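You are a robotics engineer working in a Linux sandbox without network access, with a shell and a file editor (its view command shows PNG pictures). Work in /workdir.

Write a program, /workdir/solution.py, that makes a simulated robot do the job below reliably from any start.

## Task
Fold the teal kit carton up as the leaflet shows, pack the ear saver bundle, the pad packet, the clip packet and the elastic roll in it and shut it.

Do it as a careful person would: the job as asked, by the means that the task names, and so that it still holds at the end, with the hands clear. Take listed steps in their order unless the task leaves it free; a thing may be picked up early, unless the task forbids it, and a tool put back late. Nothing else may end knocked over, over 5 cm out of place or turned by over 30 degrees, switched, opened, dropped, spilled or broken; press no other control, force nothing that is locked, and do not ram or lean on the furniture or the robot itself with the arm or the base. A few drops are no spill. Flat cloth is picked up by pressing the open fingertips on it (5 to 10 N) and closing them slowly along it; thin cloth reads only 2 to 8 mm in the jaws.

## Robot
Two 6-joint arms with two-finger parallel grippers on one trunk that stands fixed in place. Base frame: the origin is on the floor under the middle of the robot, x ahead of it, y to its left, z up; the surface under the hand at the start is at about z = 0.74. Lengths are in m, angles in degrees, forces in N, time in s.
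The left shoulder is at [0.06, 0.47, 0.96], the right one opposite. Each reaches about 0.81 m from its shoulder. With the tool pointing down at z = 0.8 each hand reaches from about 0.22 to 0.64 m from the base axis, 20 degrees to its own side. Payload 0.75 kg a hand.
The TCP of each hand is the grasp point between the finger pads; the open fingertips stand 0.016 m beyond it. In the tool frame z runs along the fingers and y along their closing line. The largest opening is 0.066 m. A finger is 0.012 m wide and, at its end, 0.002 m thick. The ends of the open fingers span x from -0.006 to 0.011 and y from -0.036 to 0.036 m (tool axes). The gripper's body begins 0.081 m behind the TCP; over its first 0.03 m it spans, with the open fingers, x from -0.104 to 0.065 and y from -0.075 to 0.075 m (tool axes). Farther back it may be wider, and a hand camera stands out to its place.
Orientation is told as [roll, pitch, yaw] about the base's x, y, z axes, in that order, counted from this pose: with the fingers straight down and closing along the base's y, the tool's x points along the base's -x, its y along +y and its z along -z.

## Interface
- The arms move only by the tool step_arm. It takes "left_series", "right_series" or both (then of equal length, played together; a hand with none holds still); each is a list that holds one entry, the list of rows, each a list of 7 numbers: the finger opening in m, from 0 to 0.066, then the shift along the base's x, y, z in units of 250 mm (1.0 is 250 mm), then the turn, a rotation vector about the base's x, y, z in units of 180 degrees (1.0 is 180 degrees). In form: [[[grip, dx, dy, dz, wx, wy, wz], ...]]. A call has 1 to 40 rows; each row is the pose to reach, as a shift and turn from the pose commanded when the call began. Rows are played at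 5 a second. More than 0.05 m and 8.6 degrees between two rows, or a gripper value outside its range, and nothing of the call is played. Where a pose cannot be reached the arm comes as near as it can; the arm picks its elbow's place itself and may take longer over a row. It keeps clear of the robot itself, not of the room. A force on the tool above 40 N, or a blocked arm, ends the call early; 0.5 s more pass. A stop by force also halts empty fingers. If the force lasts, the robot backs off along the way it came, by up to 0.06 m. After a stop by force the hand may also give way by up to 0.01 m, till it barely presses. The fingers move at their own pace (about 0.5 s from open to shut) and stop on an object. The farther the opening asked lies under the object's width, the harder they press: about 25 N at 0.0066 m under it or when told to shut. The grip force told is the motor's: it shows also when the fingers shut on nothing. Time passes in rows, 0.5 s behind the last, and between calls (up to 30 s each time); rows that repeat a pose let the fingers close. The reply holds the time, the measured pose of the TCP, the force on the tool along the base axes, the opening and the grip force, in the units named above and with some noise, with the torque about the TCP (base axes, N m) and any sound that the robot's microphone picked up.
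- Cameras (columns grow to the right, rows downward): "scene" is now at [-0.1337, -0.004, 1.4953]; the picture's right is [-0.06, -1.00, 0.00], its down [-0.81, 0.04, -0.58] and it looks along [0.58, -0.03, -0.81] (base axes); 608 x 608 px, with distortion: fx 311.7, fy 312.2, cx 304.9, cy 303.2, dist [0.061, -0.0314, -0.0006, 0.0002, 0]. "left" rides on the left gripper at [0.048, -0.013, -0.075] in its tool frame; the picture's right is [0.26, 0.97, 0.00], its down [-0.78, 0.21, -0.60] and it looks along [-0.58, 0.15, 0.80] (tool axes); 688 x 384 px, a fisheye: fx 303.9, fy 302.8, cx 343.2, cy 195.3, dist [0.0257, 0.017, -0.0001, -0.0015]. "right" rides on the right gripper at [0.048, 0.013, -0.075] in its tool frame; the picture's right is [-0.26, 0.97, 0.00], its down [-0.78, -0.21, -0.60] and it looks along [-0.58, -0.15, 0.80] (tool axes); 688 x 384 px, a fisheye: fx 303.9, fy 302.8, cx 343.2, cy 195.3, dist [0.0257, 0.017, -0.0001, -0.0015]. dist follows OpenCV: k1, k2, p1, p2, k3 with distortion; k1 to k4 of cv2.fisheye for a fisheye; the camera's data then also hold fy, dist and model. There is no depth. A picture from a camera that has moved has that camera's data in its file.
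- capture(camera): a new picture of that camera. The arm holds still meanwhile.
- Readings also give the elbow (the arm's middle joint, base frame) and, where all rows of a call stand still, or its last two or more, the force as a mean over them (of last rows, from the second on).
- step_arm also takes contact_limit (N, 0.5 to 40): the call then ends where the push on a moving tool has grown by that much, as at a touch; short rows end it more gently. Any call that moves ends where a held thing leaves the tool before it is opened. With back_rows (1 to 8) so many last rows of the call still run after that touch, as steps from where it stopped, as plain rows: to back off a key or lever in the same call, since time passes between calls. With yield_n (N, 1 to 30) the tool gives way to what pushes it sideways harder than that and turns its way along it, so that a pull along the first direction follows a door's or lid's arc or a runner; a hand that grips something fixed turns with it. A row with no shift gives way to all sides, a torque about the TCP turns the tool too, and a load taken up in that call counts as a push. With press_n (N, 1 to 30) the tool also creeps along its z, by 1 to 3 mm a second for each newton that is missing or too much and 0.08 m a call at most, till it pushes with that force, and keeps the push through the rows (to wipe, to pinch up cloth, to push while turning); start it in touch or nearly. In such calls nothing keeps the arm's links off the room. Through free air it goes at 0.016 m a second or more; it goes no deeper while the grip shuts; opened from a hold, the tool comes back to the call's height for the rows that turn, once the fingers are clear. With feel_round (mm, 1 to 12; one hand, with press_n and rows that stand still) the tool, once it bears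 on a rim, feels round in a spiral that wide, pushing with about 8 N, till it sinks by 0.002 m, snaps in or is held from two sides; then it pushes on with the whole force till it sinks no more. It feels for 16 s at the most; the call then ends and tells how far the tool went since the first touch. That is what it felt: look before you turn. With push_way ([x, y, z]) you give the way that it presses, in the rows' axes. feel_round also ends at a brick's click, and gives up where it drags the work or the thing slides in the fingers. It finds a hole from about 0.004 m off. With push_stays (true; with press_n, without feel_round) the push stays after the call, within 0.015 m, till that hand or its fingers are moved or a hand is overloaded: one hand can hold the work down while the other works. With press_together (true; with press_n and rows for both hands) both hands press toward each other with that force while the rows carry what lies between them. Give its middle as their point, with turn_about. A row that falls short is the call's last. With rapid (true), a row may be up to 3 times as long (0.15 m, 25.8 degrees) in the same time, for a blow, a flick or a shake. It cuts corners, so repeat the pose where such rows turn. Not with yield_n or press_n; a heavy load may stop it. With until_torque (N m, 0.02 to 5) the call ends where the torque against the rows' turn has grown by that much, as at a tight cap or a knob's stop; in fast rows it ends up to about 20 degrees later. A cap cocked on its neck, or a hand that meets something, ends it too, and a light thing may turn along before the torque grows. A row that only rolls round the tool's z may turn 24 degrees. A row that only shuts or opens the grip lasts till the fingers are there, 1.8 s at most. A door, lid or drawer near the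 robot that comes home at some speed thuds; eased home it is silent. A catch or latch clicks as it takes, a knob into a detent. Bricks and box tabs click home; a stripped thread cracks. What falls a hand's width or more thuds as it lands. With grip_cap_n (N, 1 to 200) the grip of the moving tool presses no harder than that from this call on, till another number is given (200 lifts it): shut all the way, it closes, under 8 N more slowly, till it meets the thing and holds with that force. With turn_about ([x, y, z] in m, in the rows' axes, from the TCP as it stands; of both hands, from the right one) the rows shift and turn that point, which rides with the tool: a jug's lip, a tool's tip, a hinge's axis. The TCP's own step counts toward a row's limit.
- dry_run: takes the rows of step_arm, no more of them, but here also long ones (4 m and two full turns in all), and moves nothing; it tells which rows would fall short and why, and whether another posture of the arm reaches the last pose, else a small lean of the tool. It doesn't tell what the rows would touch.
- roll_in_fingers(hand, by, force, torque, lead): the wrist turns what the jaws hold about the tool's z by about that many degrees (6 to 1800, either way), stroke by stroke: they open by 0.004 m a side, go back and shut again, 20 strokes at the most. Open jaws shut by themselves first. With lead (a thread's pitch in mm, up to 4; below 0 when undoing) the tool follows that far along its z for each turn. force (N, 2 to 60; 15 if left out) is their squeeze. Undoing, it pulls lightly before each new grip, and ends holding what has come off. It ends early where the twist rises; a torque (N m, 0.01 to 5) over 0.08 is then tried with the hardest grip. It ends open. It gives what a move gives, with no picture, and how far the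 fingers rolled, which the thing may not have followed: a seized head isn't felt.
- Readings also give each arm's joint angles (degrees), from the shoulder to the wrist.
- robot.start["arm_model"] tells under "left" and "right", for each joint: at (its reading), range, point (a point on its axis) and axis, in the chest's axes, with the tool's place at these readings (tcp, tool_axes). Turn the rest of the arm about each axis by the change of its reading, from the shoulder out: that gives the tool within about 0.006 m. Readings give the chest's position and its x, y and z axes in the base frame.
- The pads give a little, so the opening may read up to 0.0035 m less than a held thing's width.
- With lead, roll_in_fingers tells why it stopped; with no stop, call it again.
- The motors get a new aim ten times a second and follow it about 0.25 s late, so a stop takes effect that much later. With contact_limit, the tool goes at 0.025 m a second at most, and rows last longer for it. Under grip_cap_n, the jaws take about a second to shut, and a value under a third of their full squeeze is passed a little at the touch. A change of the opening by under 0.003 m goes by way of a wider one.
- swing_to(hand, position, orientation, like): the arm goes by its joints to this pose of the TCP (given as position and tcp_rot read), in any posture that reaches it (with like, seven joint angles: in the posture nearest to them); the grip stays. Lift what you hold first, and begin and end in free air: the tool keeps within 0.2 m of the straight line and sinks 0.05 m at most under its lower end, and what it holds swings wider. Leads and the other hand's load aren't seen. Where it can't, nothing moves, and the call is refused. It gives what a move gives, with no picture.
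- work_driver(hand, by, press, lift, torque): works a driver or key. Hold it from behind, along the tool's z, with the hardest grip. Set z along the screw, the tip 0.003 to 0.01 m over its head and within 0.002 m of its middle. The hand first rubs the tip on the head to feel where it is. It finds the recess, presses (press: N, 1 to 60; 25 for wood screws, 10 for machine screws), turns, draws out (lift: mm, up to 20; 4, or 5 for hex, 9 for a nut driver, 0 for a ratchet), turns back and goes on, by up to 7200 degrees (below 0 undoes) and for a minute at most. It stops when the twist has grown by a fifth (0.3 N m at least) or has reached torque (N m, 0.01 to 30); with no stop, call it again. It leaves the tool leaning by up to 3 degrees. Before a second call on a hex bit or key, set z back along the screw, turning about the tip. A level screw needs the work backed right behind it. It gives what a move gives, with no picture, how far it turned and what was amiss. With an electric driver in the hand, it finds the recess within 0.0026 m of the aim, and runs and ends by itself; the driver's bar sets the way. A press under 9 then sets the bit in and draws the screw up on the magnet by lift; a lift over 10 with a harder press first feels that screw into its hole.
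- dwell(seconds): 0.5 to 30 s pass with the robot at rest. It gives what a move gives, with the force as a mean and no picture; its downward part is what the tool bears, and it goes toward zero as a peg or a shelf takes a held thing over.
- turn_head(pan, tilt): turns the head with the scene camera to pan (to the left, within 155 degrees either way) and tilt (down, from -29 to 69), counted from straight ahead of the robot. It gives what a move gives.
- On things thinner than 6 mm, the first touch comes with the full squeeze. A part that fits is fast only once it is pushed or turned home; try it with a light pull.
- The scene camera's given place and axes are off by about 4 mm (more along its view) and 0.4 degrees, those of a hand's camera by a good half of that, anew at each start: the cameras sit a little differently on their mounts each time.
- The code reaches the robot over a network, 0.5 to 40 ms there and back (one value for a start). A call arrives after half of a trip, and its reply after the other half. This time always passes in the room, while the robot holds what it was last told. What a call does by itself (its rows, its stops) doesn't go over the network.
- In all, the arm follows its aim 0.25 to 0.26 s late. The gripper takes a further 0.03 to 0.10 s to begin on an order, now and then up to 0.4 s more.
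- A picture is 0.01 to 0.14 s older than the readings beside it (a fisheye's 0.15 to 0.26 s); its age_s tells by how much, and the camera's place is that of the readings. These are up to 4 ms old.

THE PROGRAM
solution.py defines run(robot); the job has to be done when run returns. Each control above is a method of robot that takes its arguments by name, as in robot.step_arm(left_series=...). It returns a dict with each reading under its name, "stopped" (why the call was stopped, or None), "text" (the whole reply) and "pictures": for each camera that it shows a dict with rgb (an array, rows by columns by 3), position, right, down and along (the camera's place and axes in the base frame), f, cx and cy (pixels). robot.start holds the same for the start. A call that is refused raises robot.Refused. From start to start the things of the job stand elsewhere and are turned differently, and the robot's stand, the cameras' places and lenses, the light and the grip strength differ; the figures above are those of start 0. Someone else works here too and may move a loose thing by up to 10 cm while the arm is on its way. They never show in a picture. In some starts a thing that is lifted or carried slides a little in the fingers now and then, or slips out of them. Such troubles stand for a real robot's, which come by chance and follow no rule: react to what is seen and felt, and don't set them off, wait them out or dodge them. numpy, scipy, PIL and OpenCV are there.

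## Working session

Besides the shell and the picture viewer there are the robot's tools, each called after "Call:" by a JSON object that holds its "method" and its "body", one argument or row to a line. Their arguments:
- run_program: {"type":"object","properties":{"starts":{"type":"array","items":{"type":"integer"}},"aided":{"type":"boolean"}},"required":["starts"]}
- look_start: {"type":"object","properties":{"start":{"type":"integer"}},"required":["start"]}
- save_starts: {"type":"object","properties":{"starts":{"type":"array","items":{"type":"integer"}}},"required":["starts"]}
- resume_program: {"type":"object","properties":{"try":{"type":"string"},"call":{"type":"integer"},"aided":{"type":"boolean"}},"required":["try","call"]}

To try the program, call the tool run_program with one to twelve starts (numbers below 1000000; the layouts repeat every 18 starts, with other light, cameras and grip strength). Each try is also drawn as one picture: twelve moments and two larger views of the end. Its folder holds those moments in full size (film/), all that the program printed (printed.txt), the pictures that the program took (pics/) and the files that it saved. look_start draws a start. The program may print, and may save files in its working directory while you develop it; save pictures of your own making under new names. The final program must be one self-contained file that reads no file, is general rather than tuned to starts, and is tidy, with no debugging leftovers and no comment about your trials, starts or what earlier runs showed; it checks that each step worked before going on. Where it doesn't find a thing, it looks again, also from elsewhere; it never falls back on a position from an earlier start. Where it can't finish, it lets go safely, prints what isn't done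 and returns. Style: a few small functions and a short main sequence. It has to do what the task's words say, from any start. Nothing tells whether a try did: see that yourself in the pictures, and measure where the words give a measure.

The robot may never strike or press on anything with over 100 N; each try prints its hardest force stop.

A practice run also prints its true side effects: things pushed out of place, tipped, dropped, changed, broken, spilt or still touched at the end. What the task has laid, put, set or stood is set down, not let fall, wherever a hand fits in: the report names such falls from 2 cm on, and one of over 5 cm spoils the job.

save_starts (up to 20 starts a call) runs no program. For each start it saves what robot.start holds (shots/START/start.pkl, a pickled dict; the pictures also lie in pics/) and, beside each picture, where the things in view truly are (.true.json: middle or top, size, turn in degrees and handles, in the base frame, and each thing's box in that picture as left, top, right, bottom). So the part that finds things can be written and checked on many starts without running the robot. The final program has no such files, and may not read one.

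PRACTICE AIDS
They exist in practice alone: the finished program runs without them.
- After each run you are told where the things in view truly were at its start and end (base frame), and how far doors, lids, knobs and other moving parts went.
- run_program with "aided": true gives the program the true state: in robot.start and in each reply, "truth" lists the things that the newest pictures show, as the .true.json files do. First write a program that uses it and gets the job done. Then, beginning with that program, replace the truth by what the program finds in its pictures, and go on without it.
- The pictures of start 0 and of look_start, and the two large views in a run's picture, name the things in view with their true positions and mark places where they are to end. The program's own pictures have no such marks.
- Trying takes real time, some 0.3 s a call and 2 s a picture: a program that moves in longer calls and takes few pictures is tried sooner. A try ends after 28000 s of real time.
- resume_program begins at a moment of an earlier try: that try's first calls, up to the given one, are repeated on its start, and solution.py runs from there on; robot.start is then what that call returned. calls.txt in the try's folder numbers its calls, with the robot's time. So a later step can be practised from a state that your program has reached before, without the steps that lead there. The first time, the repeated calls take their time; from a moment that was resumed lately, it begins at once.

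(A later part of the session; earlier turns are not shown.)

```bash
cd /workdir && cat src/c_see.py
```

```text
# ---------------------------------------------------------------- seeing

CELL = 0.0025
GRID = np.stack(np.meshgrid(np.arange(0, 0.8, CELL), np.arange(-0.9, 0.54, CELL), indexing='ij'), -1)


def frame(place, axes):
    return np.r_[np.c_[axes, place], [[0, 0, 0, 1]]]


def nudge(change):
    return frame(change[:3], Rotation.from_rotvec(change[3:]).as_matrix())


def drawn(outlines):
    """A map of the table that is true inside these outlines."""
    chart = np.zeros(GRID.shape[:2], np.uint8)
    for outline in outlines:
        cells = (np.asarray(outline)[:, :2] - GRID[0, 0])[:, ::-1] / CELL
        cv2.fillConvexPoly(chart, cv2.convexHull(np.round(cells * 16).astype(np.int32)), 1, shift=4)
    return chart > 0


def widened(chart, margin):
    return cv2.dilate(chart.astype(np.uint8), cv2.getStructuringElement(cv2.MORPH_ELLIPSE, (1 + 2 * round(margin / CELL),) * 2)) > 0


def marked(chart, points):
    cells = np.clip(np.round((points[..., :2] - GRID[0, 0]) / CELL), 0, np.subtract(chart.shape, 1)).astype(int)
    return chart[cells[..., 0], cells[..., 1]]


def tealness(rgb):
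    return (np.minimum(rgb[..., 1], rgb[..., 2]) - rgb[..., 0]) / (rgb.sum(-1) + 30)


class Camera:
    def __init__(self, name, hand=None):
        self.name, self.hand, self.error = name, hand, np.zeros(6)


class View:
    """A picture, the place of its camera and the edges of the teal faces in it."""

    def __init__(self, camera, picture):
        self.camera, self.picture, self.rgb = camera, picture, picture['rgb'].astype(np.float32)
        self.mount = frame(picture['position'], np.transpose([picture[k] for k in ('right', 'down', 'along')]))
        if camera.hand:
            self.joints, self.gap = camera.hand.read_joints(), camera.hand.width
            self.mount = np.linalg.inv(frame(*forward(camera.name, self.joints))) @ self.mount
        self.pose = self.reckoned_pose()
        self.certainty = np.zeros((6, 6))

    def reckoned_pose(self):
        hand, pose = self.camera.hand, self.mount @ nudge(self.camera.error)
        return frame(*forward(hand.side, self.joints + hand.offsets)) @ pose if hand else pose

    def project(self, points, pose=None):
        pose, lens, k = self.pose if pose is None else pose, self.picture, self.picture['dist']
        x, y, z = np.moveaxis((points - pose[:3, 3]) @ pose[:3, :3], -1, 0)
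        if lens['model'] == 'fisheye':
            radius = np.hypot(x, y) + 1e-12
            angle = np.arctan2(radius, z)
            u, v = np.array([x, y]) / radius * angle * np.polyval([*k[::-1], 1], np.minimum(angle, 1.6) ** 2)
        else:
            x, y = x / z, y / z
            r2 = x * x + y * y
            scale = np.polyval([k[4], k[1], k[0], 1], r2) + 2 * k[2] * y + 2 * k[3] * x
            u, v = x * scale + k[3] * r2, y * scale + k[2] * r2
        return np.stack([lens['cx'] + lens['f'] * u, lens['cy'] + lens['fy'] * v], -1)

    @cached_property
    def colours(self):
        """Maps of the table that tell where each colour shows, judged against the colour of the wood."""
        r, g, b = np.moveaxis(self.rgb, -1, 0) / (self.rgb.sum(-1) + 30)
        wood = np.median(self.rgb[(abs(r - b - 0.17) < 0.09) & (abs(g - b - 0.09) < 0.06) & (r + g + b > 0.88)], 0)
        pixels = self.project(np.dstack([GRID, np.full(GRID.shape[:2], TABLE)])).astype(np.float32)
        picture = np.where(self.fingers()[..., None], np.nan, self.rgb / wood * (0.41, 0.34, 0.25))
        chart = cv2.remap(picture, pixels, None, cv2.INTER_LINEAR, borderValue=(np.nan,) * 3)
        light = chart.sum(-1)
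        r, g, b = np.moveaxis(chart, -1, 0) / np.maximum(light, 0.45)
        return {'wood': (abs(r - b - 0.185) < 0.075) & (abs(g - b - 0.1) < 0.055) & (light > 0.45),
                'teal': (b - r > 0.08) & (abs(g - b) < 0.06),
                'purple': (b - g > 0.05) & (r > g),
                'yellow': np.where(abs(r - g - 0.07) < 0.07, np.clip(((g - b - 0.1) * light) / 0.1, 0, 1), 0),
                'green': (g - r > 0.04) & (g - b > 0.06),
                'black': (light < 0.5) & (np.ptp([r, g, b], axis=0) < 0.13)}

    def cast(self, points):
        """Where the points show in those maps."""
        eye = self.pose[:3, 3]
        return eye + (points - eye) * (TABLE - eye[2]) / (points[..., 2:] - eye[2])

    def fingers(self):
        mask = np.zeros(self.rgb.shape[:2], np.uint8)
        for side in (-1, 1) if self.camera.hand else ():
            slices = [self.project(np.array([(0.002 + x * (0.009 + 0.2 * back), side * (self.gap / 2 + y), TCP_TO_TIP - back)
                                             for x in (-1, 1) for y in (-0.001, 0.004 + 0.6 * back)]), self.mount)
                      for back in np.linspace(0, 0.08, 6)]
            for pair in zip(slices, slices[1:]):
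                cv2.fillConvexPoly(mask, cv2.convexHull(np.vstack(pair).astype(np.int32)), 1)
        return cv2.dilate(mask, np.ones((21, 21))) > 0

    @cached_property
    def edges(self):
        """Pixels where teal borders on table, paper or a cut edge, and the direction out of the teal at each."""
        smooth = cv2.GaussianBlur(self.rgb, (0, 0), 0.7)
        warmth = self.rgb[..., 0] - self.rgb[..., 1:].mean(-1)
        slope = np.dstack([ndimage.gaussian_filter(warmth, 1.1, order) for order in ((0, 1), (1, 0))])
        steep = np.linalg.norm(slope, axis=-1)
        rows, columns = np.nonzero((steep > 4) & ~self.fingers())
        pixels, out = np.c_[columns, rows], slope[rows, columns] / steep[rows, columns, None]

        def probe(image, distance):
            return ndimage.map_coordinates(image, (pixels + out * distance).T[::-1], order=1)

        before, peak, after = (probe(steep, d) for d in (-1, 0, 1))
        teal, red = tealness(smooth), probe(smooth[..., 0], 2.5) / np.percentile(smooth[..., 0], 90)
        good = ((peak > before) & (peak >= after) & (probe(teal, -2.5) > 0.08) & (probe(teal, 2.5) < 0.02)
                & ((red > 0.6) | (red > 0.25) & (probe(teal, 2.5) < -0.1)))
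        shift = (after - before)[good] / (2 * (2 * peak - before - after)[good])
        return pixels[good] + out[good] * shift[:, None], out[good]

    def match(self, carton, reach):
        """Pairs edge pixels with rim points within reach; gives these, their normals in the picture and the misses."""
        index, points, outward = carton.edges_seen_from(self.pose[:3, 3])
        pixels = self.project(points)
        face = carton.frames[0][RIM.panel[index], :, 2]
        along, out = (self.project(points + way * 1e-4) - pixels for way in (np.cross(face, outward), outward))
        normals = along[:, ::-1] * (1, -1) / (np.linalg.norm(along, axis=1, keepdims=True) + 1e-12)
        normals *= np.sign((normals * out).sum(1, keepdims=True))
        seen, seen_out = self.edges
        distance, k = cKDTree(np.c_[pixels, normals * (6 + reach)]).query(np.c_[seen, seen_out * (6 + reach)])
        near = distance < reach + (5 if self.camera.hand else 2)
        k = k[near]
        return index[k], points[k], normals[k], ((seen[near] - pixels[k]) * normals[k]).sum(1)


def fit(carton, views, reaches, slack, give):
    """Moves the carton, its folds and the cameras until the rim lies on the edges seen.

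    slack tells for each view, in m and radians, and give for the folds, in degrees, how far off they may have been.
    """
    count = len(PANELS) + 2
    spread = np.concatenate([[0.05, 0.05, 15], np.broadcast_to(give, count - 3), np.repeat(slack, 3)])
    total = np.zeros(len(spread))
    for reach in reaches:
        normal, pull = np.diag(spread ** -2), -total / spread ** 2
        for i, view in enumerate(views):
            within = reach if view.camera.hand else max(1.5, reach / 5)
            index, points, normals, misses = view.match(carton, within)
            pixels, axes, eye = view.project(points), view.pose[:3, :3], view.pose[:3, 3]
            slopes = np.stack([((view.project(points + way * 1e-5) - pixels) * normals).sum(1) / 1e-5 for way in np.eye(3)], 1)
            own = slice(count + 6 * i, count + 6 * i + 6)
            rates = np.zeros((len(misses), len(spread)))
            rates[:, :count] = carton.rates(index, points, slopes)
            rates[:, own] = -np.c_[slopes @ axes, np.cross(points - eye, slopes) @ axes]
            weighted = rates.T * np.clip(1 - (misses / within) ** 2, 0, 1) ** 2 / within ** 2
            normal, pull, view.certainty = normal + weighted @ rates, pull + weighted @ misses, weighted[own] @ rates[:, own]
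        step = np.linalg.solve(normal, pull)
        total, carton = total + step, carton.changed(*step[:count])
        for view, change in zip(views, step[count:].reshape(-1, 6)):
            view.pose = view.pose @ nudge(change)
    return carton


def search(thing, view, evidence, turns, rim=0):
    """Slides and turns a thing's shape over a map of evidence for it, which counts against it in a rim of so many cells.

    Returns the thing where it fits best, or None if it fits nowhere.
    """
    spectrum, best = np.fft.rfft2(cv2.GaussianBlur(evidence * 1.0, (0, 0), 1)), (0.0,)
    for yaw in turns:
        shape = drawn(view.cast(outline) for outline in thing.changed(0, 0, yaw).outlines())
        template = np.fft.rfft2(2.0 * shape - widened(shape, rim * CELL)).conj() / shape.sum()
        scores = np.fft.fftshift(np.fft.irfft2(spectrum * template, shape.shape))
        shift = (np.unravel_index(scores.argmax(), shape.shape) - np.array(shape.shape) // 2) * CELL
        best = max(best, (scores.max(), *shift, yaw))
    search.score = best[0]  # DEBUG
    return thing.changed(*best[1:]) if best[0] > 0.18 else None


def agreement(carton, views):
    """How much of the edges seen the carton's rim explains."""
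    total = 0.0
    for view in views:
        _, points, _, misses = view.match(carton, 12 if view.camera.hand else 2)
        size = np.linalg.norm(points - view.pose[:3, 3], axis=1) / view.picture['f']
        total += np.clip(1 - (misses * size / 0.004) ** 2, 0, 1) @ size
    return total


def refold(carton, views, name):
    """The carton with one panel folded as far as explains the views best."""
    return max([carton] + [carton.folded({name: angle}) for angle in range(-30, 121, 6)],
               key=lambda c: agreement(c, views) + 0.012 * (c is carton))


def calibrate(cameras, views):
    """Finds the joints' offsets and the cameras' mounting errors from views fitted to the carton at rest.

    Returns how badly a typical view then agrees with its fit, in standard errors.
    """
    hands = [camera.hand for camera in cameras if camera.hand]
    spreads = ([np.repeat((0.003, 0.005) if camera.hand else (0.006, 0.008), 3) for camera in cameras]
               + [np.array([1.0, 1.0, 1.0, 2.0, 2.0, 2.0])] * len(hands) + [np.array([0.1, 0.1, 0, 0, 0, 0.1])])
    floor = np.diag(np.repeat((0.0003, 0.0015), 3) ** 2)
    weights = [np.linalg.inv(np.linalg.cholesky(np.linalg.inv(view.certainty + np.eye(6)) + floor)) for view in views]

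    def misses(values):
        parts = iter(values.reshape(-1, 6) * spreads)
        for camera in cameras:
            camera.error = next(parts)
        for hand in hands:
            hand.offsets = next(parts)
        result, shift = [values], nudge(next(parts))
        for view, weight in zip(views, weights):
            miss = np.linalg.inv(shift @ view.pose) @ view.reckoned_pose()
            result.append(weight @ np.r_[miss[:3, 3], (miss - miss.T)[[2, 0, 1], [1, 2, 0]] / 2])
        return np.concatenate(result)

    values = least_squares(misses, np.zeros(6 * len(spreads)), loss='soft_l1', f_scale=2, max_nfev=25).x
    say('cal', np.linalg.norm(misses(values)[len(values):].reshape(-1, 6), axis=1).round(1), *[h.offsets.round(1) for h in hands])  # DEBUG
    return np.median(np.linalg.norm(misses(values)[len(values):].reshape(-1, 6), axis=1))


def find_carton(expected, views, doubtful=(), turns=range(-24, 25, 4)):
    """The carton as the views show it, or None; the first view is the scene camera's."""
    carton = search(expected, views[0], 1.0 * views[0].colours['teal'] - views[0].colours['wood'], turns)
    if carton is None:
        return None
    slack = [(0.0007, 0.002) if view.camera.hand else (0.0015, 0.001) for view in views]
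    carton = fit(carton, views[:1], [25, 15, 10], slack[:1], 0.5)
    carton = fit(carton, views, [14, 9], slack, 0.5)
    for name in doubtful:
        carton = refold(carton, views, name)
    return fit(carton, views, [12, 8, 5, 4, 3, 3], slack, [8 if name in doubtful else 3 for name in list(PANELS)[1:]])


def find_part(expected, view, within):
    """The part as the view shows it within that distance of where it is expected, or None."""
    near = np.linalg.norm(GRID - expected.middle[:2], axis=-1) < within + expected.length
    evidence = view.colours[expected.colour] * near
    coarse, fine, rim = ([0], [0], 7) if expected.round else (range(-84, 85, 12), range(-16, 17, 2), 4)
    part = search(expected, view, evidence, coarse, rim)
    return part and search(part, view, evidence, fine, rim)
```

```bash
cd /workdir && cat src/f_pack.py src/g_main.py src/x_debug.py mk.py; cat lg.py sc.py
```

```text
# ---------------------------------------------------------------- moving the parts

SQUARE = np.stack(np.meshgrid(np.linspace(-0.5, 0.5, 11), np.linspace(-0.5, 0.5, 9), 0), -1).reshape(-1, 3)
HAND_CORNERS = np.array([(x, y * side, -z) for side in (-1, 1) for x, y, z in [
    (22, 50, 50), (-22, 50, 50), (22, 62, 75), (-22, 62, 75), (25, 78, 97), (-25, 78, 97),
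    (45, 55, 90), (66, 25, 86), (-65, 40, 97), (-104, 20, 97)]]) / 1000
Room = namedtuple('Room', 'hand outside wish floor leans', defaults=(0.0, (0, 10, -12, 20, 30, -24, 40)))


def crowding(chart, part, places, margin, fingers=True):
    """How much of a map's marks the part would cover at each place, with a margin and the fingers at its sides."""
    points = SQUARE * (part.length + 2 * margin, part.width + 2 * margin, 0)
    if fingers:
        points = np.r_[points, SQUARE * (5 * margin, part.width + 0.016 + 3.3 * margin, 0)]
    return marked(chart, places[..., None, :] + points @ turn(UP, part.yaw).T).mean(-1)


def others(bench, part):
    return drawn(other.outlines()[0] for other in bench.parts.values() if other.name != part.name)


def has_room(bench, places, corners):
    """Whether the hand stays clear of the robot's deck and of clutter, which may stand wherever the overview shows any."""
    points = places[..., None, :] + corners
    on_deck = (points[..., 0] < DECK[0]) & (points[..., 2] < DECK[2])
    return ~(on_deck | marked(bench.clutter, points) & marked(bench.clutter, bench.overview.cast(points))).any(-1)


def grip_on(part, lean, roll=0.0):
    """The hand across the part, heading along its yaw."""
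    gap = min(0.066, part.width + 0.02)
    height = 0.005 + abs(np.radians(roll)) * gap / 2.4
    return Aim(part.middle + UP * height, leaning(toward(X, Y, part.yaw), lean) @ turn(X, roll), gap)


def best_grip(bench, hand, part, lean):
    """The part, turned as that hand best takes it at that lean, and the hand's sideways lean; or None."""
    crowd, costs, most = others(bench, part), {}, np.degrees(0.008 / part.width)
    for turned in part.symmetries():
        for roll in np.array([0, -1, 1, -1.5, 1.5]) * most:
            grip = grip_on(turned, lean, roll)
            if has_room(bench, grip.tip, HAND_CORNERS @ grip.axes.T):
                costs[turned, roll] = (abs(grip.joints(hand.side)[5]) + 10 * abs(roll) + 15000 * turned.width
                                       + 2000 * crowding(crowd, turned, part.middle, 0.008))
    return next(((turned, roll) for turned, roll in sorted(costs, key=costs.get) if hand.can_reach(grip_on(turned, lean, roll))), None)


def best_place(bench, part, lean, room):
    """The part as it would lie at the best free place in the room, or None."""
    stride = 1 if room.floor else 2
    places = np.pad(GRID[::stride, ::stride][~room.outside[::stride, ::stride]], [(0, 0), (0, 1)], constant_values=TABLE)
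    crowd, costs = others(bench, part) | bench.clutter, {}
    for yaw in np.arange(-30, 136, 15) * (-1 if room.hand is bench.left else 1):
        turned = part._replace(yaw=yaw)
        free = places[has_room(bench, places, HAND_CORNERS * (1.15, 1.15, 1) @ grip_on(turned, lean).axes.T)]
        free = free[crowding(room.outside, turned, free, 0.01) == 0]
        free = free[crowding(crowd, turned, free, 0.001 if room.floor else 0.005) == 0]
        cost = np.linalg.norm(free - room.wish.middle, axis=1) + crowding(crowd, turned, free, 0.008) / 4
        for (x, y, _), value in zip(free, cost + 0.08 * abs(np.sin(np.radians(yaw - room.wish.yaw)))):
            costs[turned._replace(x=x, y=y)] = value
    return next((placed for placed in sorted(costs, key=costs.get) if room.hand.can_reach(grip_on(placed, lean))), None)


def plan_move(bench, parts, rooms):
    """The first move that can be made of one of these parts into one of these rooms."""
    for part, room in ((part, room(bench, part)) for part in parts for room in rooms):
        for lean in room.leans:
            grip = best_grip(bench, room.hand, part, lean)
            placed = grip and best_place(bench, grip[0], lean, room)
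            if placed:
                return room.hand, *grip, lean, placed, room.floor
    raise Failed(f'there is no way to move the {parts[0].name}')


def move(bench, hand, part, roll, lean, placed, floor):
    """Looks at the part from close by, takes it and sets it down as planned; afterwards the bench knows where it lies."""
    say('move', part.name, hand.side, 'yaw %.0f roll %.0f lean %d to %.3f %.3f %d' % (part.yaw, roll, lean, *placed[4:]))  # DEBUG
    if abs(hand.other.aim.tip[1]) < 0.35:
        bench.stand_by(hand.other)
    hand.go(grip_on(part, lean, roll).moved(UP * 0.075).but(gap=0.066))
    seen = find_part(part, bench.view(hand), 0.06)
    report_part(bench, seen)  # DEBUG
    if seen and np.linalg.norm(seen.middle - part.middle) < 0.015 and abs(seen.yaw - part.yaw) < 15:
        grip, high = grip_on(seen, lean, roll), UP * (0.068 if floor else 0.032)
        goal = grip_on(placed, lean).but(tip=placed.middle + UP * (grip.tip[2] - TABLE + floor))
        hand.go(grip.moved(UP * 0.03), grip, step=0.012)
        rep(hand, 'at part')  # DEBUG
        if abs(hand.shut(16) - part.width) < 0.012:
            hand.go(*[aim.but(gap=0.0) for aim in (grip.moved(high), goal.moved(high))], step=0.018)
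        rep(hand, 'carried')  # DEBUG
        if abs(hand.width - part.width) < 0.012:
            hand.go(goal.but(gap=0.0), step=0.01)
            seen = placed
        hand.open(min(0.066, max(hand.width, part.width) + 0.01))
        hand.go(hand.aim.moved(UP * 0.06), hand.aim.moved(UP * 0.075).but(gap=0.066))
        seen = find_part(seen, bench.view(hand), 0.06)
        report_part(bench, seen)  # DEBUG
    if seen:
        bench.parts[part.name] = seen
    else:
        bench.stand_by(hand)
        bench.find(part)


def halfway(bench, part):
    """The table between the hands."""
    return Room(bench.right, ~drawn([rectangle(0.26, 0.22) + (0.35, 0.1, 0)]), part._replace(x=0.32, y=0.1, yaw=90))


def aside(bench, part):
    """The table to the left of where the carton is folded."""
    x, y = np.moveaxis(GRID, -1, 0)
    free = (y > np.where(abs(x - 0.37) < 0.035, 0.135, 0.105)) & (y < 0.4) & (x < 0.62)
    return Room(bench.left, ~free, part._replace(x=np.clip(part.x, 0.28, 0.48), y=0.16, yaw=90))


def inside(bench, part):
    carton, (across, along, yaw) = bench.carton, SLOTS[part.name]
    x, y, _ = carton.at(across, along, 0)
    floor = drawn([carton.origin + rectangle(2 * SIDE - CARD, 2 * SIDE - 2 * CARD) @ carton.axes.T])
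    return Room(bench.left, ~floor, part._replace(x=x, y=y, yaw=carton.yaw + yaw), CARD, (12, 18, 0))


def make_room(bench):
    """Moves those parts aside that lie where the carton is to be folded."""
    for _ in range(16):
        waiting = [part for part in bench.parts.values() if crowding(aside(bench, part).outside, part, part.middle, 0.005)]
        if not waiting:
            return bench.stand_by(bench.left)
        waiting.sort(key=lambda part: -np.linalg.norm(part.middle - SHOULDER['left']))
        move(bench, *plan_move(bench, waiting, (aside, halfway)))
    raise Failed('the parts could not be moved aside')


def pack(bench):
    for _ in range(20):
        waiting = [part for part in bench.parts.values() if crowding(inside(bench, part).outside, part, part.middle, 0.005, False)]
        if not waiting:
            return
        move(bench, *plan_move(bench, waiting, (inside, aside, halfway)))
        bench.locate(bench.left)
    raise Failed('the parts could not be put in')


# ---------------------------------------------------------------- the job

STEPS = [('find the blank', get_bearings), ('find the parts', survey_table), ('make room', make_room),
         ('fold the sides', fold_sides), ('fold the ears', fold_ears), ('lock the front wall', roll_front_wall),
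         ('raise the back wall', raise_back_wall), ('fold the wings and the flap', fold_wings_and_flap),
         ('pack the parts', pack), ('shut the lid', shut_lid)]


def let_go(bench):
    for hand in bench.hands:
        with suppress(Failed, bench.robot.Refused):
            hand.take_stock()
            hand.open(min(0.066, hand.width + 0.02))
            hand.go(hand.aim.moved(-hand.aim.axes[:, 2] * 0.1))


def run(robot):
    bench = Bench(robot)
    for done, (_, step) in enumerate(STEPS):
        try:
            step(bench)
        except (Failed, robot.Refused) as trouble:
            let_go(bench)
            print(f'Stopped: {trouble}. Not done: {", ".join(name for name, _ in STEPS[done:])}.')
            return
    print('The carton is folded, packed and shut.')

import pickle, time, base64, zlib, traceback
LOG=[]; SEEN={}; TRUE={}; STATES={}; BASE=0; FIRST=0; STOP=99; STATE=None; EXTRA=None
OUT=open('out.txt','w') if __name__!='dry' else None
def say(*a): print(*a,file=OUT,flush=True)
NM={('side',1):'right side',('side',-1):'left side',('wing',1):'right lid wing',('wing',-1):'left lid wing','front':'front wall','top':'wall top','inner':'inner wall','back':'back wall','lid':'lid','flap':'lid flap',**{('ear',s,e):f'{a} {b} ear' for s,a in((1,'right'),(-1,'left')) for e,b in((1,'back'),(-1,'front'))}}
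def short(n): return ''.join(w[0] for w in n.split())
def note(r): TRUE.update({t['name'].replace('teal kit carton','').strip():t for t in r.get('truth',[])})
class Spy:
    def __init__(s,robot): s.r=robot; s.start=robot.start; s.Refused=robot.Refused; note(s.start)
    def __getattr__(s,n):
        def f(**k):
            r=getattr(s.r,n)(**k); LOG.append((n,k,r)); note(r)
            if 'heard' in r: say('   SOUND',BASE+len(LOG),r['heard'])
            return r
        return f
def angs():
    T=TRUE; s=''
    for n,t in T.items():
        if 'now' in t and abs(t['now']-SEEN.get(n,0))>1.4: SEEN[n]=t['now']; s+=short(n)+'=%.0f '%t['now']
    if '' in T:
        c=np.r_[np.array(T['']['centre'])*1000,T['']['yaw']%360,T['']['tilt']]
        if abs(c-SEEN.get('C',0)).max()>1.8: SEEN['C']=c; s+='C%.0f,%.0f,%.0f/%.0f/%.0f'%tuple(c)
    return s
def rep(h,tag=''):
    say(BASE+len(LOG),tag,h.side[0],'e%.0f,%.0f,%.0f'%tuple(h.error().round(3)*1000+0),'F%d'%h.reply[h.side+'_contact_force'][2],'g%.1f/%.0f'%(h.width*1000,h.reply[h.side+'_grip_force']),angs())
def report(b,c,doubtful=()):
    s='%d see %.0f,%.0f/%.1f'%(BASE+len(LOG),*c.origin[:2]*1000,c.yaw); LOG[-1][2]['belief']=[(*x.origin[:2],x.yaw,x.folds) for x in (b.carton,c)],doubtful
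    if '' in TRUE: s+=' err %.0f,%.0f/%.1f'%(*(c.origin-TRUE['']['centre'])[:2]*1000,c.yaw-TRUE['']['yaw']%360)
    for k,n in NM.items():
        t=TRUE.get(n,{}).get('now')
        if k in doubtful or abs(c.folds[k]-(b.carton.folds[k] if t is None else t))>6: s+=' %s=%.0f'%(short(n),c.folds[k])+('' if t is None else '(%.0f)'%t)
    say(s)
def report_part(b,p):
    if not p: return say('  part not seen')
    t=TRUE.get(p.name); say('  ',p.name[:4],'%.0f,%.0f/%.0f s%.2f'%(p.x*1000,p.y*1000,p.yaw,search.score),'err %.0f,%.0f/%.0f z%.0f'%(*(p.middle-t['centre'])[:2]*1000,0 if p.round else (p.yaw-t['yaw']+90)%180-90,t['centre'][2]*1000-740) if t else '')
def state(b):
    c=b.carton
    return dict(off=[h.offsets for h in b.hands],aims=[vars(h.aim) for h in b.hands],err=[k.error for k in b.cameras.values()],carton=c and (*c.origin[:2],c.yaw,c.folds),parts={k:tuple(p) for k,p in b.parts.items()},clutter=b.clutter,eye=b.overview and b.overview.pose,clicks=b.left.clicks)
def restore(b,s):
    for h,o in zip(b.hands,s['off']): h.offsets=o
    for k,e in zip(b.cameras.values(),s['err']): k.error=e
    b.carton=Carton(*s['carton']); b.parts={k:Part(*p) for k,p in s['parts'].items()}; b.clutter=s['clutter']; b.left.clicks=s['clicks']
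    b.overview=View.__new__(View); b.overview.pose=s['eye']
    b.left.take_stock()
    for h,a in zip(b.hands,s['aims']): h.aim=h.aim.but(gap=a['gap'],squeeze=a['squeeze'])
def mark(b,name):
    b.left.reply=b.right.reply=b.robot.dwell(seconds=0.5); STATES[name]=BASE+len(LOG),state(b); say('== mark',name,'call',BASE+len(LOG),'t',b.left.reply['clock'],angs())
def run(robot):
    b=Bench(Spy(robot))
    try:
        if STATE: restore(b,pickle.loads(zlib.decompress(base64.b64decode(STATE))))
        for i,(name,step) in enumerate(STEPS):
            if FIRST<=i<STOP: step(b); mark(b,i+1)
        if EXTRA: EXTRA(b)
    except Failed as e: say('FAILED',e)
    except Exception: say(traceback.format_exc())
    finally: pickle.dump((robot.start,LOG),open('log.pkl','wb')); pickle.dump({**STATES,'end':(0,state(b))},open('states.pkl','wb'))
"""mk.py final | mk.py stop [run first [extra.py]]"""
import sys,glob,pickle,base64,zlib
src=''.join(open(f).read().rstrip('\n')+'\n' for f in sorted(glob.glob('src/[a-g]_*.py')))
if sys.argv[1]=='final':
    src=''.join(l for l in src.splitlines(True) if '# DEBUG' not in l)
else:
    src+=open('src/x_debug.py').read()+'STOP=%s\n'%sys.argv[1]
    if len(sys.argv)>2:
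        d=sorted(glob.glob('runs/*'))[-1] if sys.argv[2]=='-' else glob.glob('runs/'+sys.argv[2]+'*')[0]
        key=int(sys.argv[3]) if sys.argv[3].isdigit() else sys.argv[3]
        call,s=pickle.load(open(d+'/states.pkl','rb'))[key]
        src+='FIRST=%s; BASE=%d; STATE=%r\n'%(key if isinstance(key,int) else 99,call,base64.b64encode(zlib.compress(pickle.dumps(s))).decode())
        print('resume',d[5:],call)
    if len(sys.argv)>4: src+=open(sys.argv[4]).read()
compile(src,'s','exec'); open('solution.py','w').write(src)
import pickle,sys,glob
d=sorted(glob.glob('runs/*'))[-1] if len(sys.argv)<2 or sys.argv[1]=='-' else glob.glob('runs/'+sys.argv[1]+'*')[0]
a,b=(int(sys.argv[2]),int(sys.argv[3])) if len(sys.argv)>3 else (1,999)
s,L=pickle.load(open(d+'/log.pkl','rb'))
for i,(n,k,r) in enumerate(L,1):
    if n!='capture' and a<=i<=b:
        print(i,n,r['clock'],{a:r[a] for a in r if not a.startswith(('left','right','chest','head','clock','text','truth','pictures','stop'))},' '.join('%s=%.1f'%(''.join(w[0] for w in t['name'].split()[3:]),t['now']) for t in sorted(r.get('truth',[]),key=lambda t:t['name']) if 'now' in t))
import sys,glob,cv2,numpy as np
"""python3 sc.py run|- cam cols x0 y0 x1 y1 scale [first last]: montage of a run's pictures"""
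d=sorted(glob.glob('runs/*'))[-1] if sys.argv[1]=='-' else glob.glob('runs/'+sys.argv[1]+'*')[0]
cam=sys.argv[2]; cols,x0,y0,x1,y1=map(int,sys.argv[3:8]); s=float(sys.argv[8])
F=sorted(glob.glob(d+'/film/*.png' if cam=='film' else d+'/pics/*_%s.png'%cam))
if len(sys.argv)>9: F=F[int(sys.argv[9]):int(sys.argv[10]) or None]
I=[]
for f in F:
    im=cv2.imread(f)
    if cam in('left','right'): im=im[::-1,::-1]
    im=cv2.resize((((im[y0:y1,x0:x1]/255.)**.7)*255).astype('uint8'),None,fx=s,fy=s,interpolation=cv2.INTER_CUBIC if s>1 else cv2.INTER_AREA); cv2.putText(im,f.split('/')[-1][:-4],(5,15),0,0.5,(0,0,255),1); I.append(im)
while len(I)%cols: I.append(I[0]*0)
cv2.imwrite('pics/a.png',np.vstack([np.hstack(I[i:i+cols]) for i in range(0,len(I),cols)]))
```

View /workdir/start0/pics/000_scene.png

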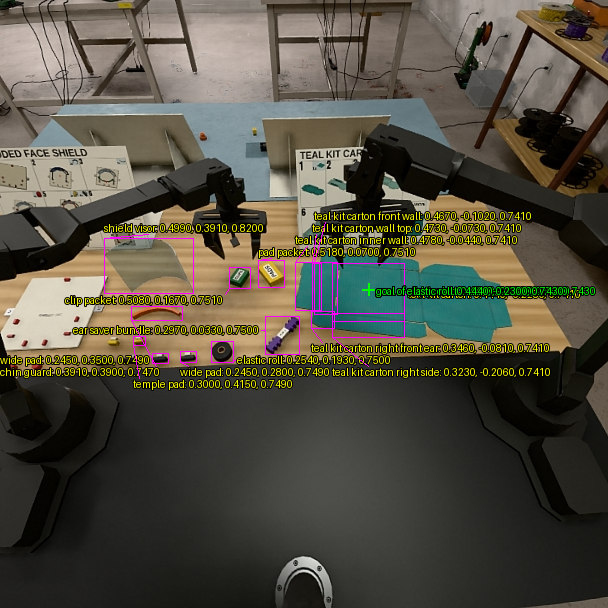

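```bash
cd /workdir && ls pics | head -30; ls runs | tail -5; cat runs/054*/out.txt; cat runs/056*/out.txt; cat ex.py
```

```text
a.png
b.png
lay.png
m0.png
m1.png
m2.png
t.png
052_start7
053_start7
054_start108
055_start108
056_start108
cal [0.4 1.7 1.3 1.3 1.1 1.3 2.1 2.7 1.6 2.2 3.6 2.  1.6] [-1.  -0.1  0.   0.7 -1.   1. ] [-1.4 -0.3  0.6  2.3  1.9 -3. ]
== mark 1 call 33 t 49.6 C444,-228,741/170/0
   ear  295,32/-38 s0.53 err -2,-1/1 z10
   pad  520,68/32 s0.48 err 2,-3/1 z11
   clip 510,165/-24 s0.52 err 2,-2/2 z11
   elas 255,192/0 s0.58 err 1,-1/0 z10
== mark 2 call 39 t 51.2 
move pad packet left yaw 32 roll 10 lean 0 to 0.440 0.185 -90
   pad  515,65/30 s0.54 err -3,-5/-1 z11
42 at part l e1,0,3 F0 g66.0/0 
44 carried l e1,0,-1 F-1 g47.8/14 
   pad  442,185/-90 s0.51 err -1,-4/0 z11
move ear saver bundle left yaw -38 roll 0 lean 0 to 0.310 0.180 -90
   ear  298,30/-40 s0.52 err 1,-3/-1 z10
51 at part l e0,1,0 F0 g43.9/0 
53 carried l e0,-1,-1 F-1 g23.1/17 
   ear  310,180/-90 s0.50 err 0,-5/-1 z10
== mark 3 call 59 t 91.9 
62 see 438,-231/168.9 err -6,-3/-1.1
66 table 0.5 card 2.8 level -3.0 r e-2,-1,0 F12 g65.8/0 
67 nip r e-3,-1,0 F17 g57.5/9 
68 top r e0,1,-1 F10 g49.4/12 rs=47 C468,-230,741/170/0
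70 nip r e-1,-1,1 F11 g46.5/9 rs=17 C462,-231,741/170/0
71 top r e2,-2,1 F14 g45.5/12 rs=65 
73 nip r e0,-1,0 F11 g41.6/9 rs=30 C457,-230,741/170/0
74 top r e2,-1,1 F14 g39.3/11 rs=80 
76 face r e-3,1,1 F11 g2.1/34 rs=131 C452,-228,741/171/0
78 carried r e5,0,3 F2 g1.8/33 rs=89 C389,-160,741/178/0
82 over r e-4,1,4 F17 g17.7/7 rs=148 rfe=-28 rbe=-28 C389,-157,741/178/0
STOP 20 stopped in row 3 (right hand): the force on the tool passed its limit at 40 N (t
87 rest r e0,0,-1 F-2 g60.3/0 rs=86 rfe=-12 rbe=-12 C393,-158,741/178/0
90 see 388,-160/177.4 err -5,-2/-0.6 rbe=-1(-12) rfe=0(-12)
94 table -0.1 card 2.5 level -3.0 r e-1,-1,0 F11 g66.0/0 
95 nip r e0,-2,0 F8 g57.2/9 
96 top r e-5,-2,-4 F10 g42.4/0 C366,-158,741/178/0
98 nip r e-1,-2,0 F10 g49.7/8 
99 top r e-4,-2,-4 F11 g35.1/0 ls=4 C368,-160,741/178/0
101 nip r e1,-2,0 F11 g49.9/9 C365,-160,742/178/0
102 top r e-3,-1,1 F15 g49.4/13 ls=52 
104 face r e9,0,20 F30 g37.4/23 ls=77 C362,-161,741/178/0
107 rest r e1,0,0 F-1 g36.4/0 ls=39 C355,-157,741/178/0
110 see 350,-158/177.5 err -5,-1/-0.5 ls=1(39) rbe=-1(-12) rfe=-0(-12)
113 see 344,-158/177.5 err -11,-1/-0.5 ls=-0(39) rbe=-3(-12) rfe=-1(-12)
117 table 0.1 card 2.8 level -2.5 r e-2,-1,0 F12 g65.8/0 
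118 nip r e-5,0,0 F16 g47.8/7 ls=44 C358,-157,741/178/0
119 top r e-4,0,-4 F7 g33.0/0 ls=98 C354,-158,741/178/0
121 nip r e-4,-2,0 F12 g28.1/5 ls=55 C351,-158,741/179/0
122 top r e-4,-1,-4 F11 g13.5/2 ls=116 C353,-157,741/179/0
STOP 12 stopped in row 4 (right hand): the held thing left the tool; the commanded pose 
128 face r e2,-2,1 F8 g2.1/25 ls=130 C355,-158,741/178/0
130 carried r e0,-1,2 F0 g2.1/24 ls=90 C384,-128,742/180/0
134 over r e6,-1,7 F12 g18.2/6 lfe=-19 lbe=-19 ls=145 C381,-128,741/180/0
136 rest r e-1,-1,-1 F-3 g60.3/0 lfe=-6 lbe=-6 ls=84 C377,-129,741/181/0
== mark 4 call 137 t 261.6 
140 see 372,-133/179.9 err -5,-4/-1.1 rs=86(85) ls=84(84) rbe=-5(-12) rfe=-2(-12)
143 hold l e0,2,0 F14 g0.0/0 
145 see 372,-133/180.0 err -5,-4/-1.0 rfe=-4(-12)
146 ear over r e0,-1,0 F-1 g6.5/9 lbe=172 
147 ear rest r e0,0,-2 F-2 g62.1/0 lbe=94 ls=82 
SHORT 30 ["row 12 (row 12: the arm would meet the robot's body; short by 0.015 m and 1.0 degrees)"]
148 ear over r e-27,-67,15 F5 g0.0/1 
149 ear rest r e-31,-67,11 F-2 g61.6/0 rbe=0 
153 hold r e-36,-73,0 F2 g0.0/11 C372,-122,741/181/0
155 see 367,-122/180.3 err -5,-0/-0.7 rbe=92(0)
156 ear over l e0,-1,0 F-1 g6.2/8 lfe=172 ls=87 
157 ear rest l e-1,-1,-2 F-3 g61.9/0 lfe=96 ls=84 
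SHORT 30 ["row 12 (row 12: the arm would meet the robot's body; short by 0.007 m and 0.0 degrees)"]
158 ear over l e-27,66,9 F7 g0.0/8 
159 ear rest l e-28,67,1 F0 g61.6/0 rfe=2 C372,-124,741/181/0
== mark 5 call 161 t 321.5 
165 see 367,-127/180.0 err -4,-2/-1.0 rbe=92(0) rfe=92(2)
FAILED the side wall is not in the fingers
63 see 388,-160/177.4 err -5,-2/-0.6
67 table 0.1 card 2.4 level -2.8 r e-2,-1,0 F13 g66.0/0 rs=86 C394,-158,741/178/0
67 felt pin 2.5 out 1.0 in 9.4 r e-2,-1,0 F13 g66.0/0 
68 nip r e0,-2,0 F10 g58.5/8 
68 nip pin 2.5 out -0.3 in 7.3 r e0,-2,0 F10 g58.5/8 
69 roll 0 pin 2.8 out -0.3 in -0.1 r e-4,-2,0 F9 g51.7/5 C384,-159,741/178/0
70 roll 0 pin 2.7 out -0.4 in -0.7 r e-4,-2,0 F10 g51.5/4 C381,-159,741/178/0
71 roll 0 pin 2.6 out -0.3 in -0.2 r e-4,-3,0 F11 g51.2/3 
72 roll 2 pin 2.5 out 0.7 in -0.5 r e-6,-2,0 F12 g51.2/3 C375,-159,741/178/0
73 roll 4.5 pin 2.4 out 3.0 in -0.5 r e-7,-2,0 F12 g51.2/4 ls=3 C372,-159,741/178/0
74 roll 7 pin 2.4 out 5.4 in -0.6 r e-8,-2,0 F13 g51.2/3 ls=6 C369,-159,741/178/0
75 roll 10 pin 1.9 out 8.0 in -0.0 r e-7,-3,0 F13 g51.0/3 ls=9 
76 roll 13 pin 1.6 out 10.1 in -0.0 r e-8,-3,-1 F13 g49.1/0 ls=0 C366,-159,741/178/0
77 roll 16 pin 1.6 out 13.1 in 0.2 r e-7,-3,-1 F12 g48.9/0 
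78 roll 20 pin 1.4 out 16.7 in -0.0 r e-6,-3,-1 F12 g48.6/0 C363,-159,741/178/0
def hs(f,tag): rep(f.hand,'%s pin %.1f out %.1f in %.1f'%(tag,(f.height(-1)-.74)*1e3,(f.hand.here().point(f.sign,f.hand.width)[2]-.74)*1e3,-(f.hand.here().point(-f.sign,f.hand.width)-f.ref-TRUE['']['centre'])@f.out*1e3))
def EXTRA(b):
    h=b.right; b.carton=Carton(.388,-.16,177.4,{('side',1):86}); b.locate(h); f=easiest_fork(b,('side',FAR)); f.ref=b.carton.at(*f.crease_point)-TRUE['']['centre']
    f.feel(); hs(f,'felt'); gap=f.nip(); hs(f,'nip')
    for roll in (0, 0, 0, 2, 4.5, 7, 10, 13, 16, 20):
        f.pin-=f.out*.0022; h.play(h.aim.steps_to(f.aim(f.level+roll,gap,21,.008,7),.025,7),grip_cap_n=14); hs(f,'roll %g'%roll)
```

```bash
cd /workdir && ls runs/054*/pics | head -40; ls runs | head -10; ls runs/001*/pics runs/002*/pics | head -40
```

```text
000_left.json
000_left.png
000_right.json
000_right.png
000_scene.json
000_scene.png
006_scene.json
006_scene.png
008_left.json
008_left.png
011_left.json
011_left.png
013_left.json
013_left.png
016_left.json
016_left.png
018_left.json
018_left.png
021_left.json
021_left.png
025_right.json
025_right.png
027_right.json
027_right.png
030_right.json
030_right.png
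032_right.json
032_right.png
035_right.json
035_right.png
037_right.json
037_right.png
040_scene.json
040_scene.png
042_scene.json
042_scene.png
043_scene.json
043_scene.png
044_scene.json
044_scene.png
002_start3
003_start3
004_start3
005_start7
006_start10
007_start25
007_start7
008_start2
008_start25
009_start7
runs/002_start3/pics:
000_left.json
000_left.png
000_right.json
000_right.png
000_scene.json
000_scene.pngls: cannot access 'runs/001*/pics': No such file or directory
```

```bash
cd /workdir && python3 -c "
import cv2
im=cv2.imread('runs/054_start108/pics/006_scene.png')
a=cv2.resize(im[140:250,285:440],None,fx=6,fy=6,interpolation=cv2.INTER_CUBIC)
cv2.imwrite('pics/a.png',a)
"; ls runs/003*/pics runs/004*/pics | head -60
```

```text
runs/003_start3/pics:
000_left.json
000_left.png
000_right.json
000_right.png
000_scene.json
000_scene.png
002_right.json
002_right.png

runs/004_start3/pics:
000_left.json
000_left.png
000_right.json
000_right.png
000_scene.json
000_scene.png
002_right.json
002_right.png
004_right.json
004_right.png
006_right.json
006_right.png
009_right.json
009_right.png
011_right.json
011_right.png
013_right.json
013_right.png
015_right.json
015_right.png
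018_right.json
018_right.png
020_right.json
020_right.png
022_right.json
022_right.png
```

View /workdir/pics/a.png

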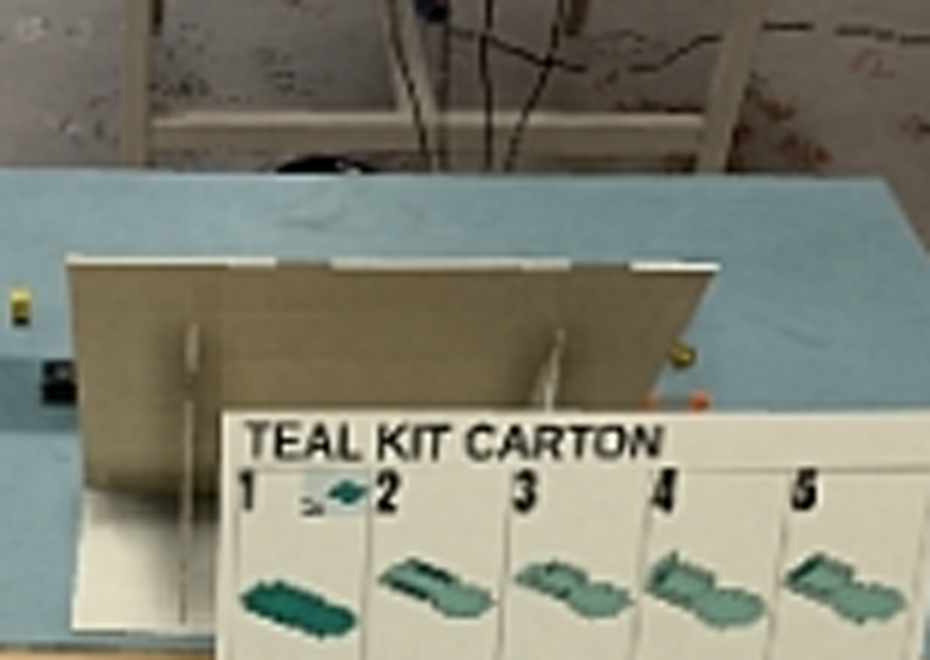

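```bash
cd /workdir && python3 -c "
import cv2
im=cv2.imread('runs/003_start3/pics/002_right.png')
a=cv2.resize(im,None,fx=2.2,fy=2.2,interpolation=cv2.INTER_CUBIC)
cv2.imwrite('pics/a.png',a)
"
```

```text
(no output)
```

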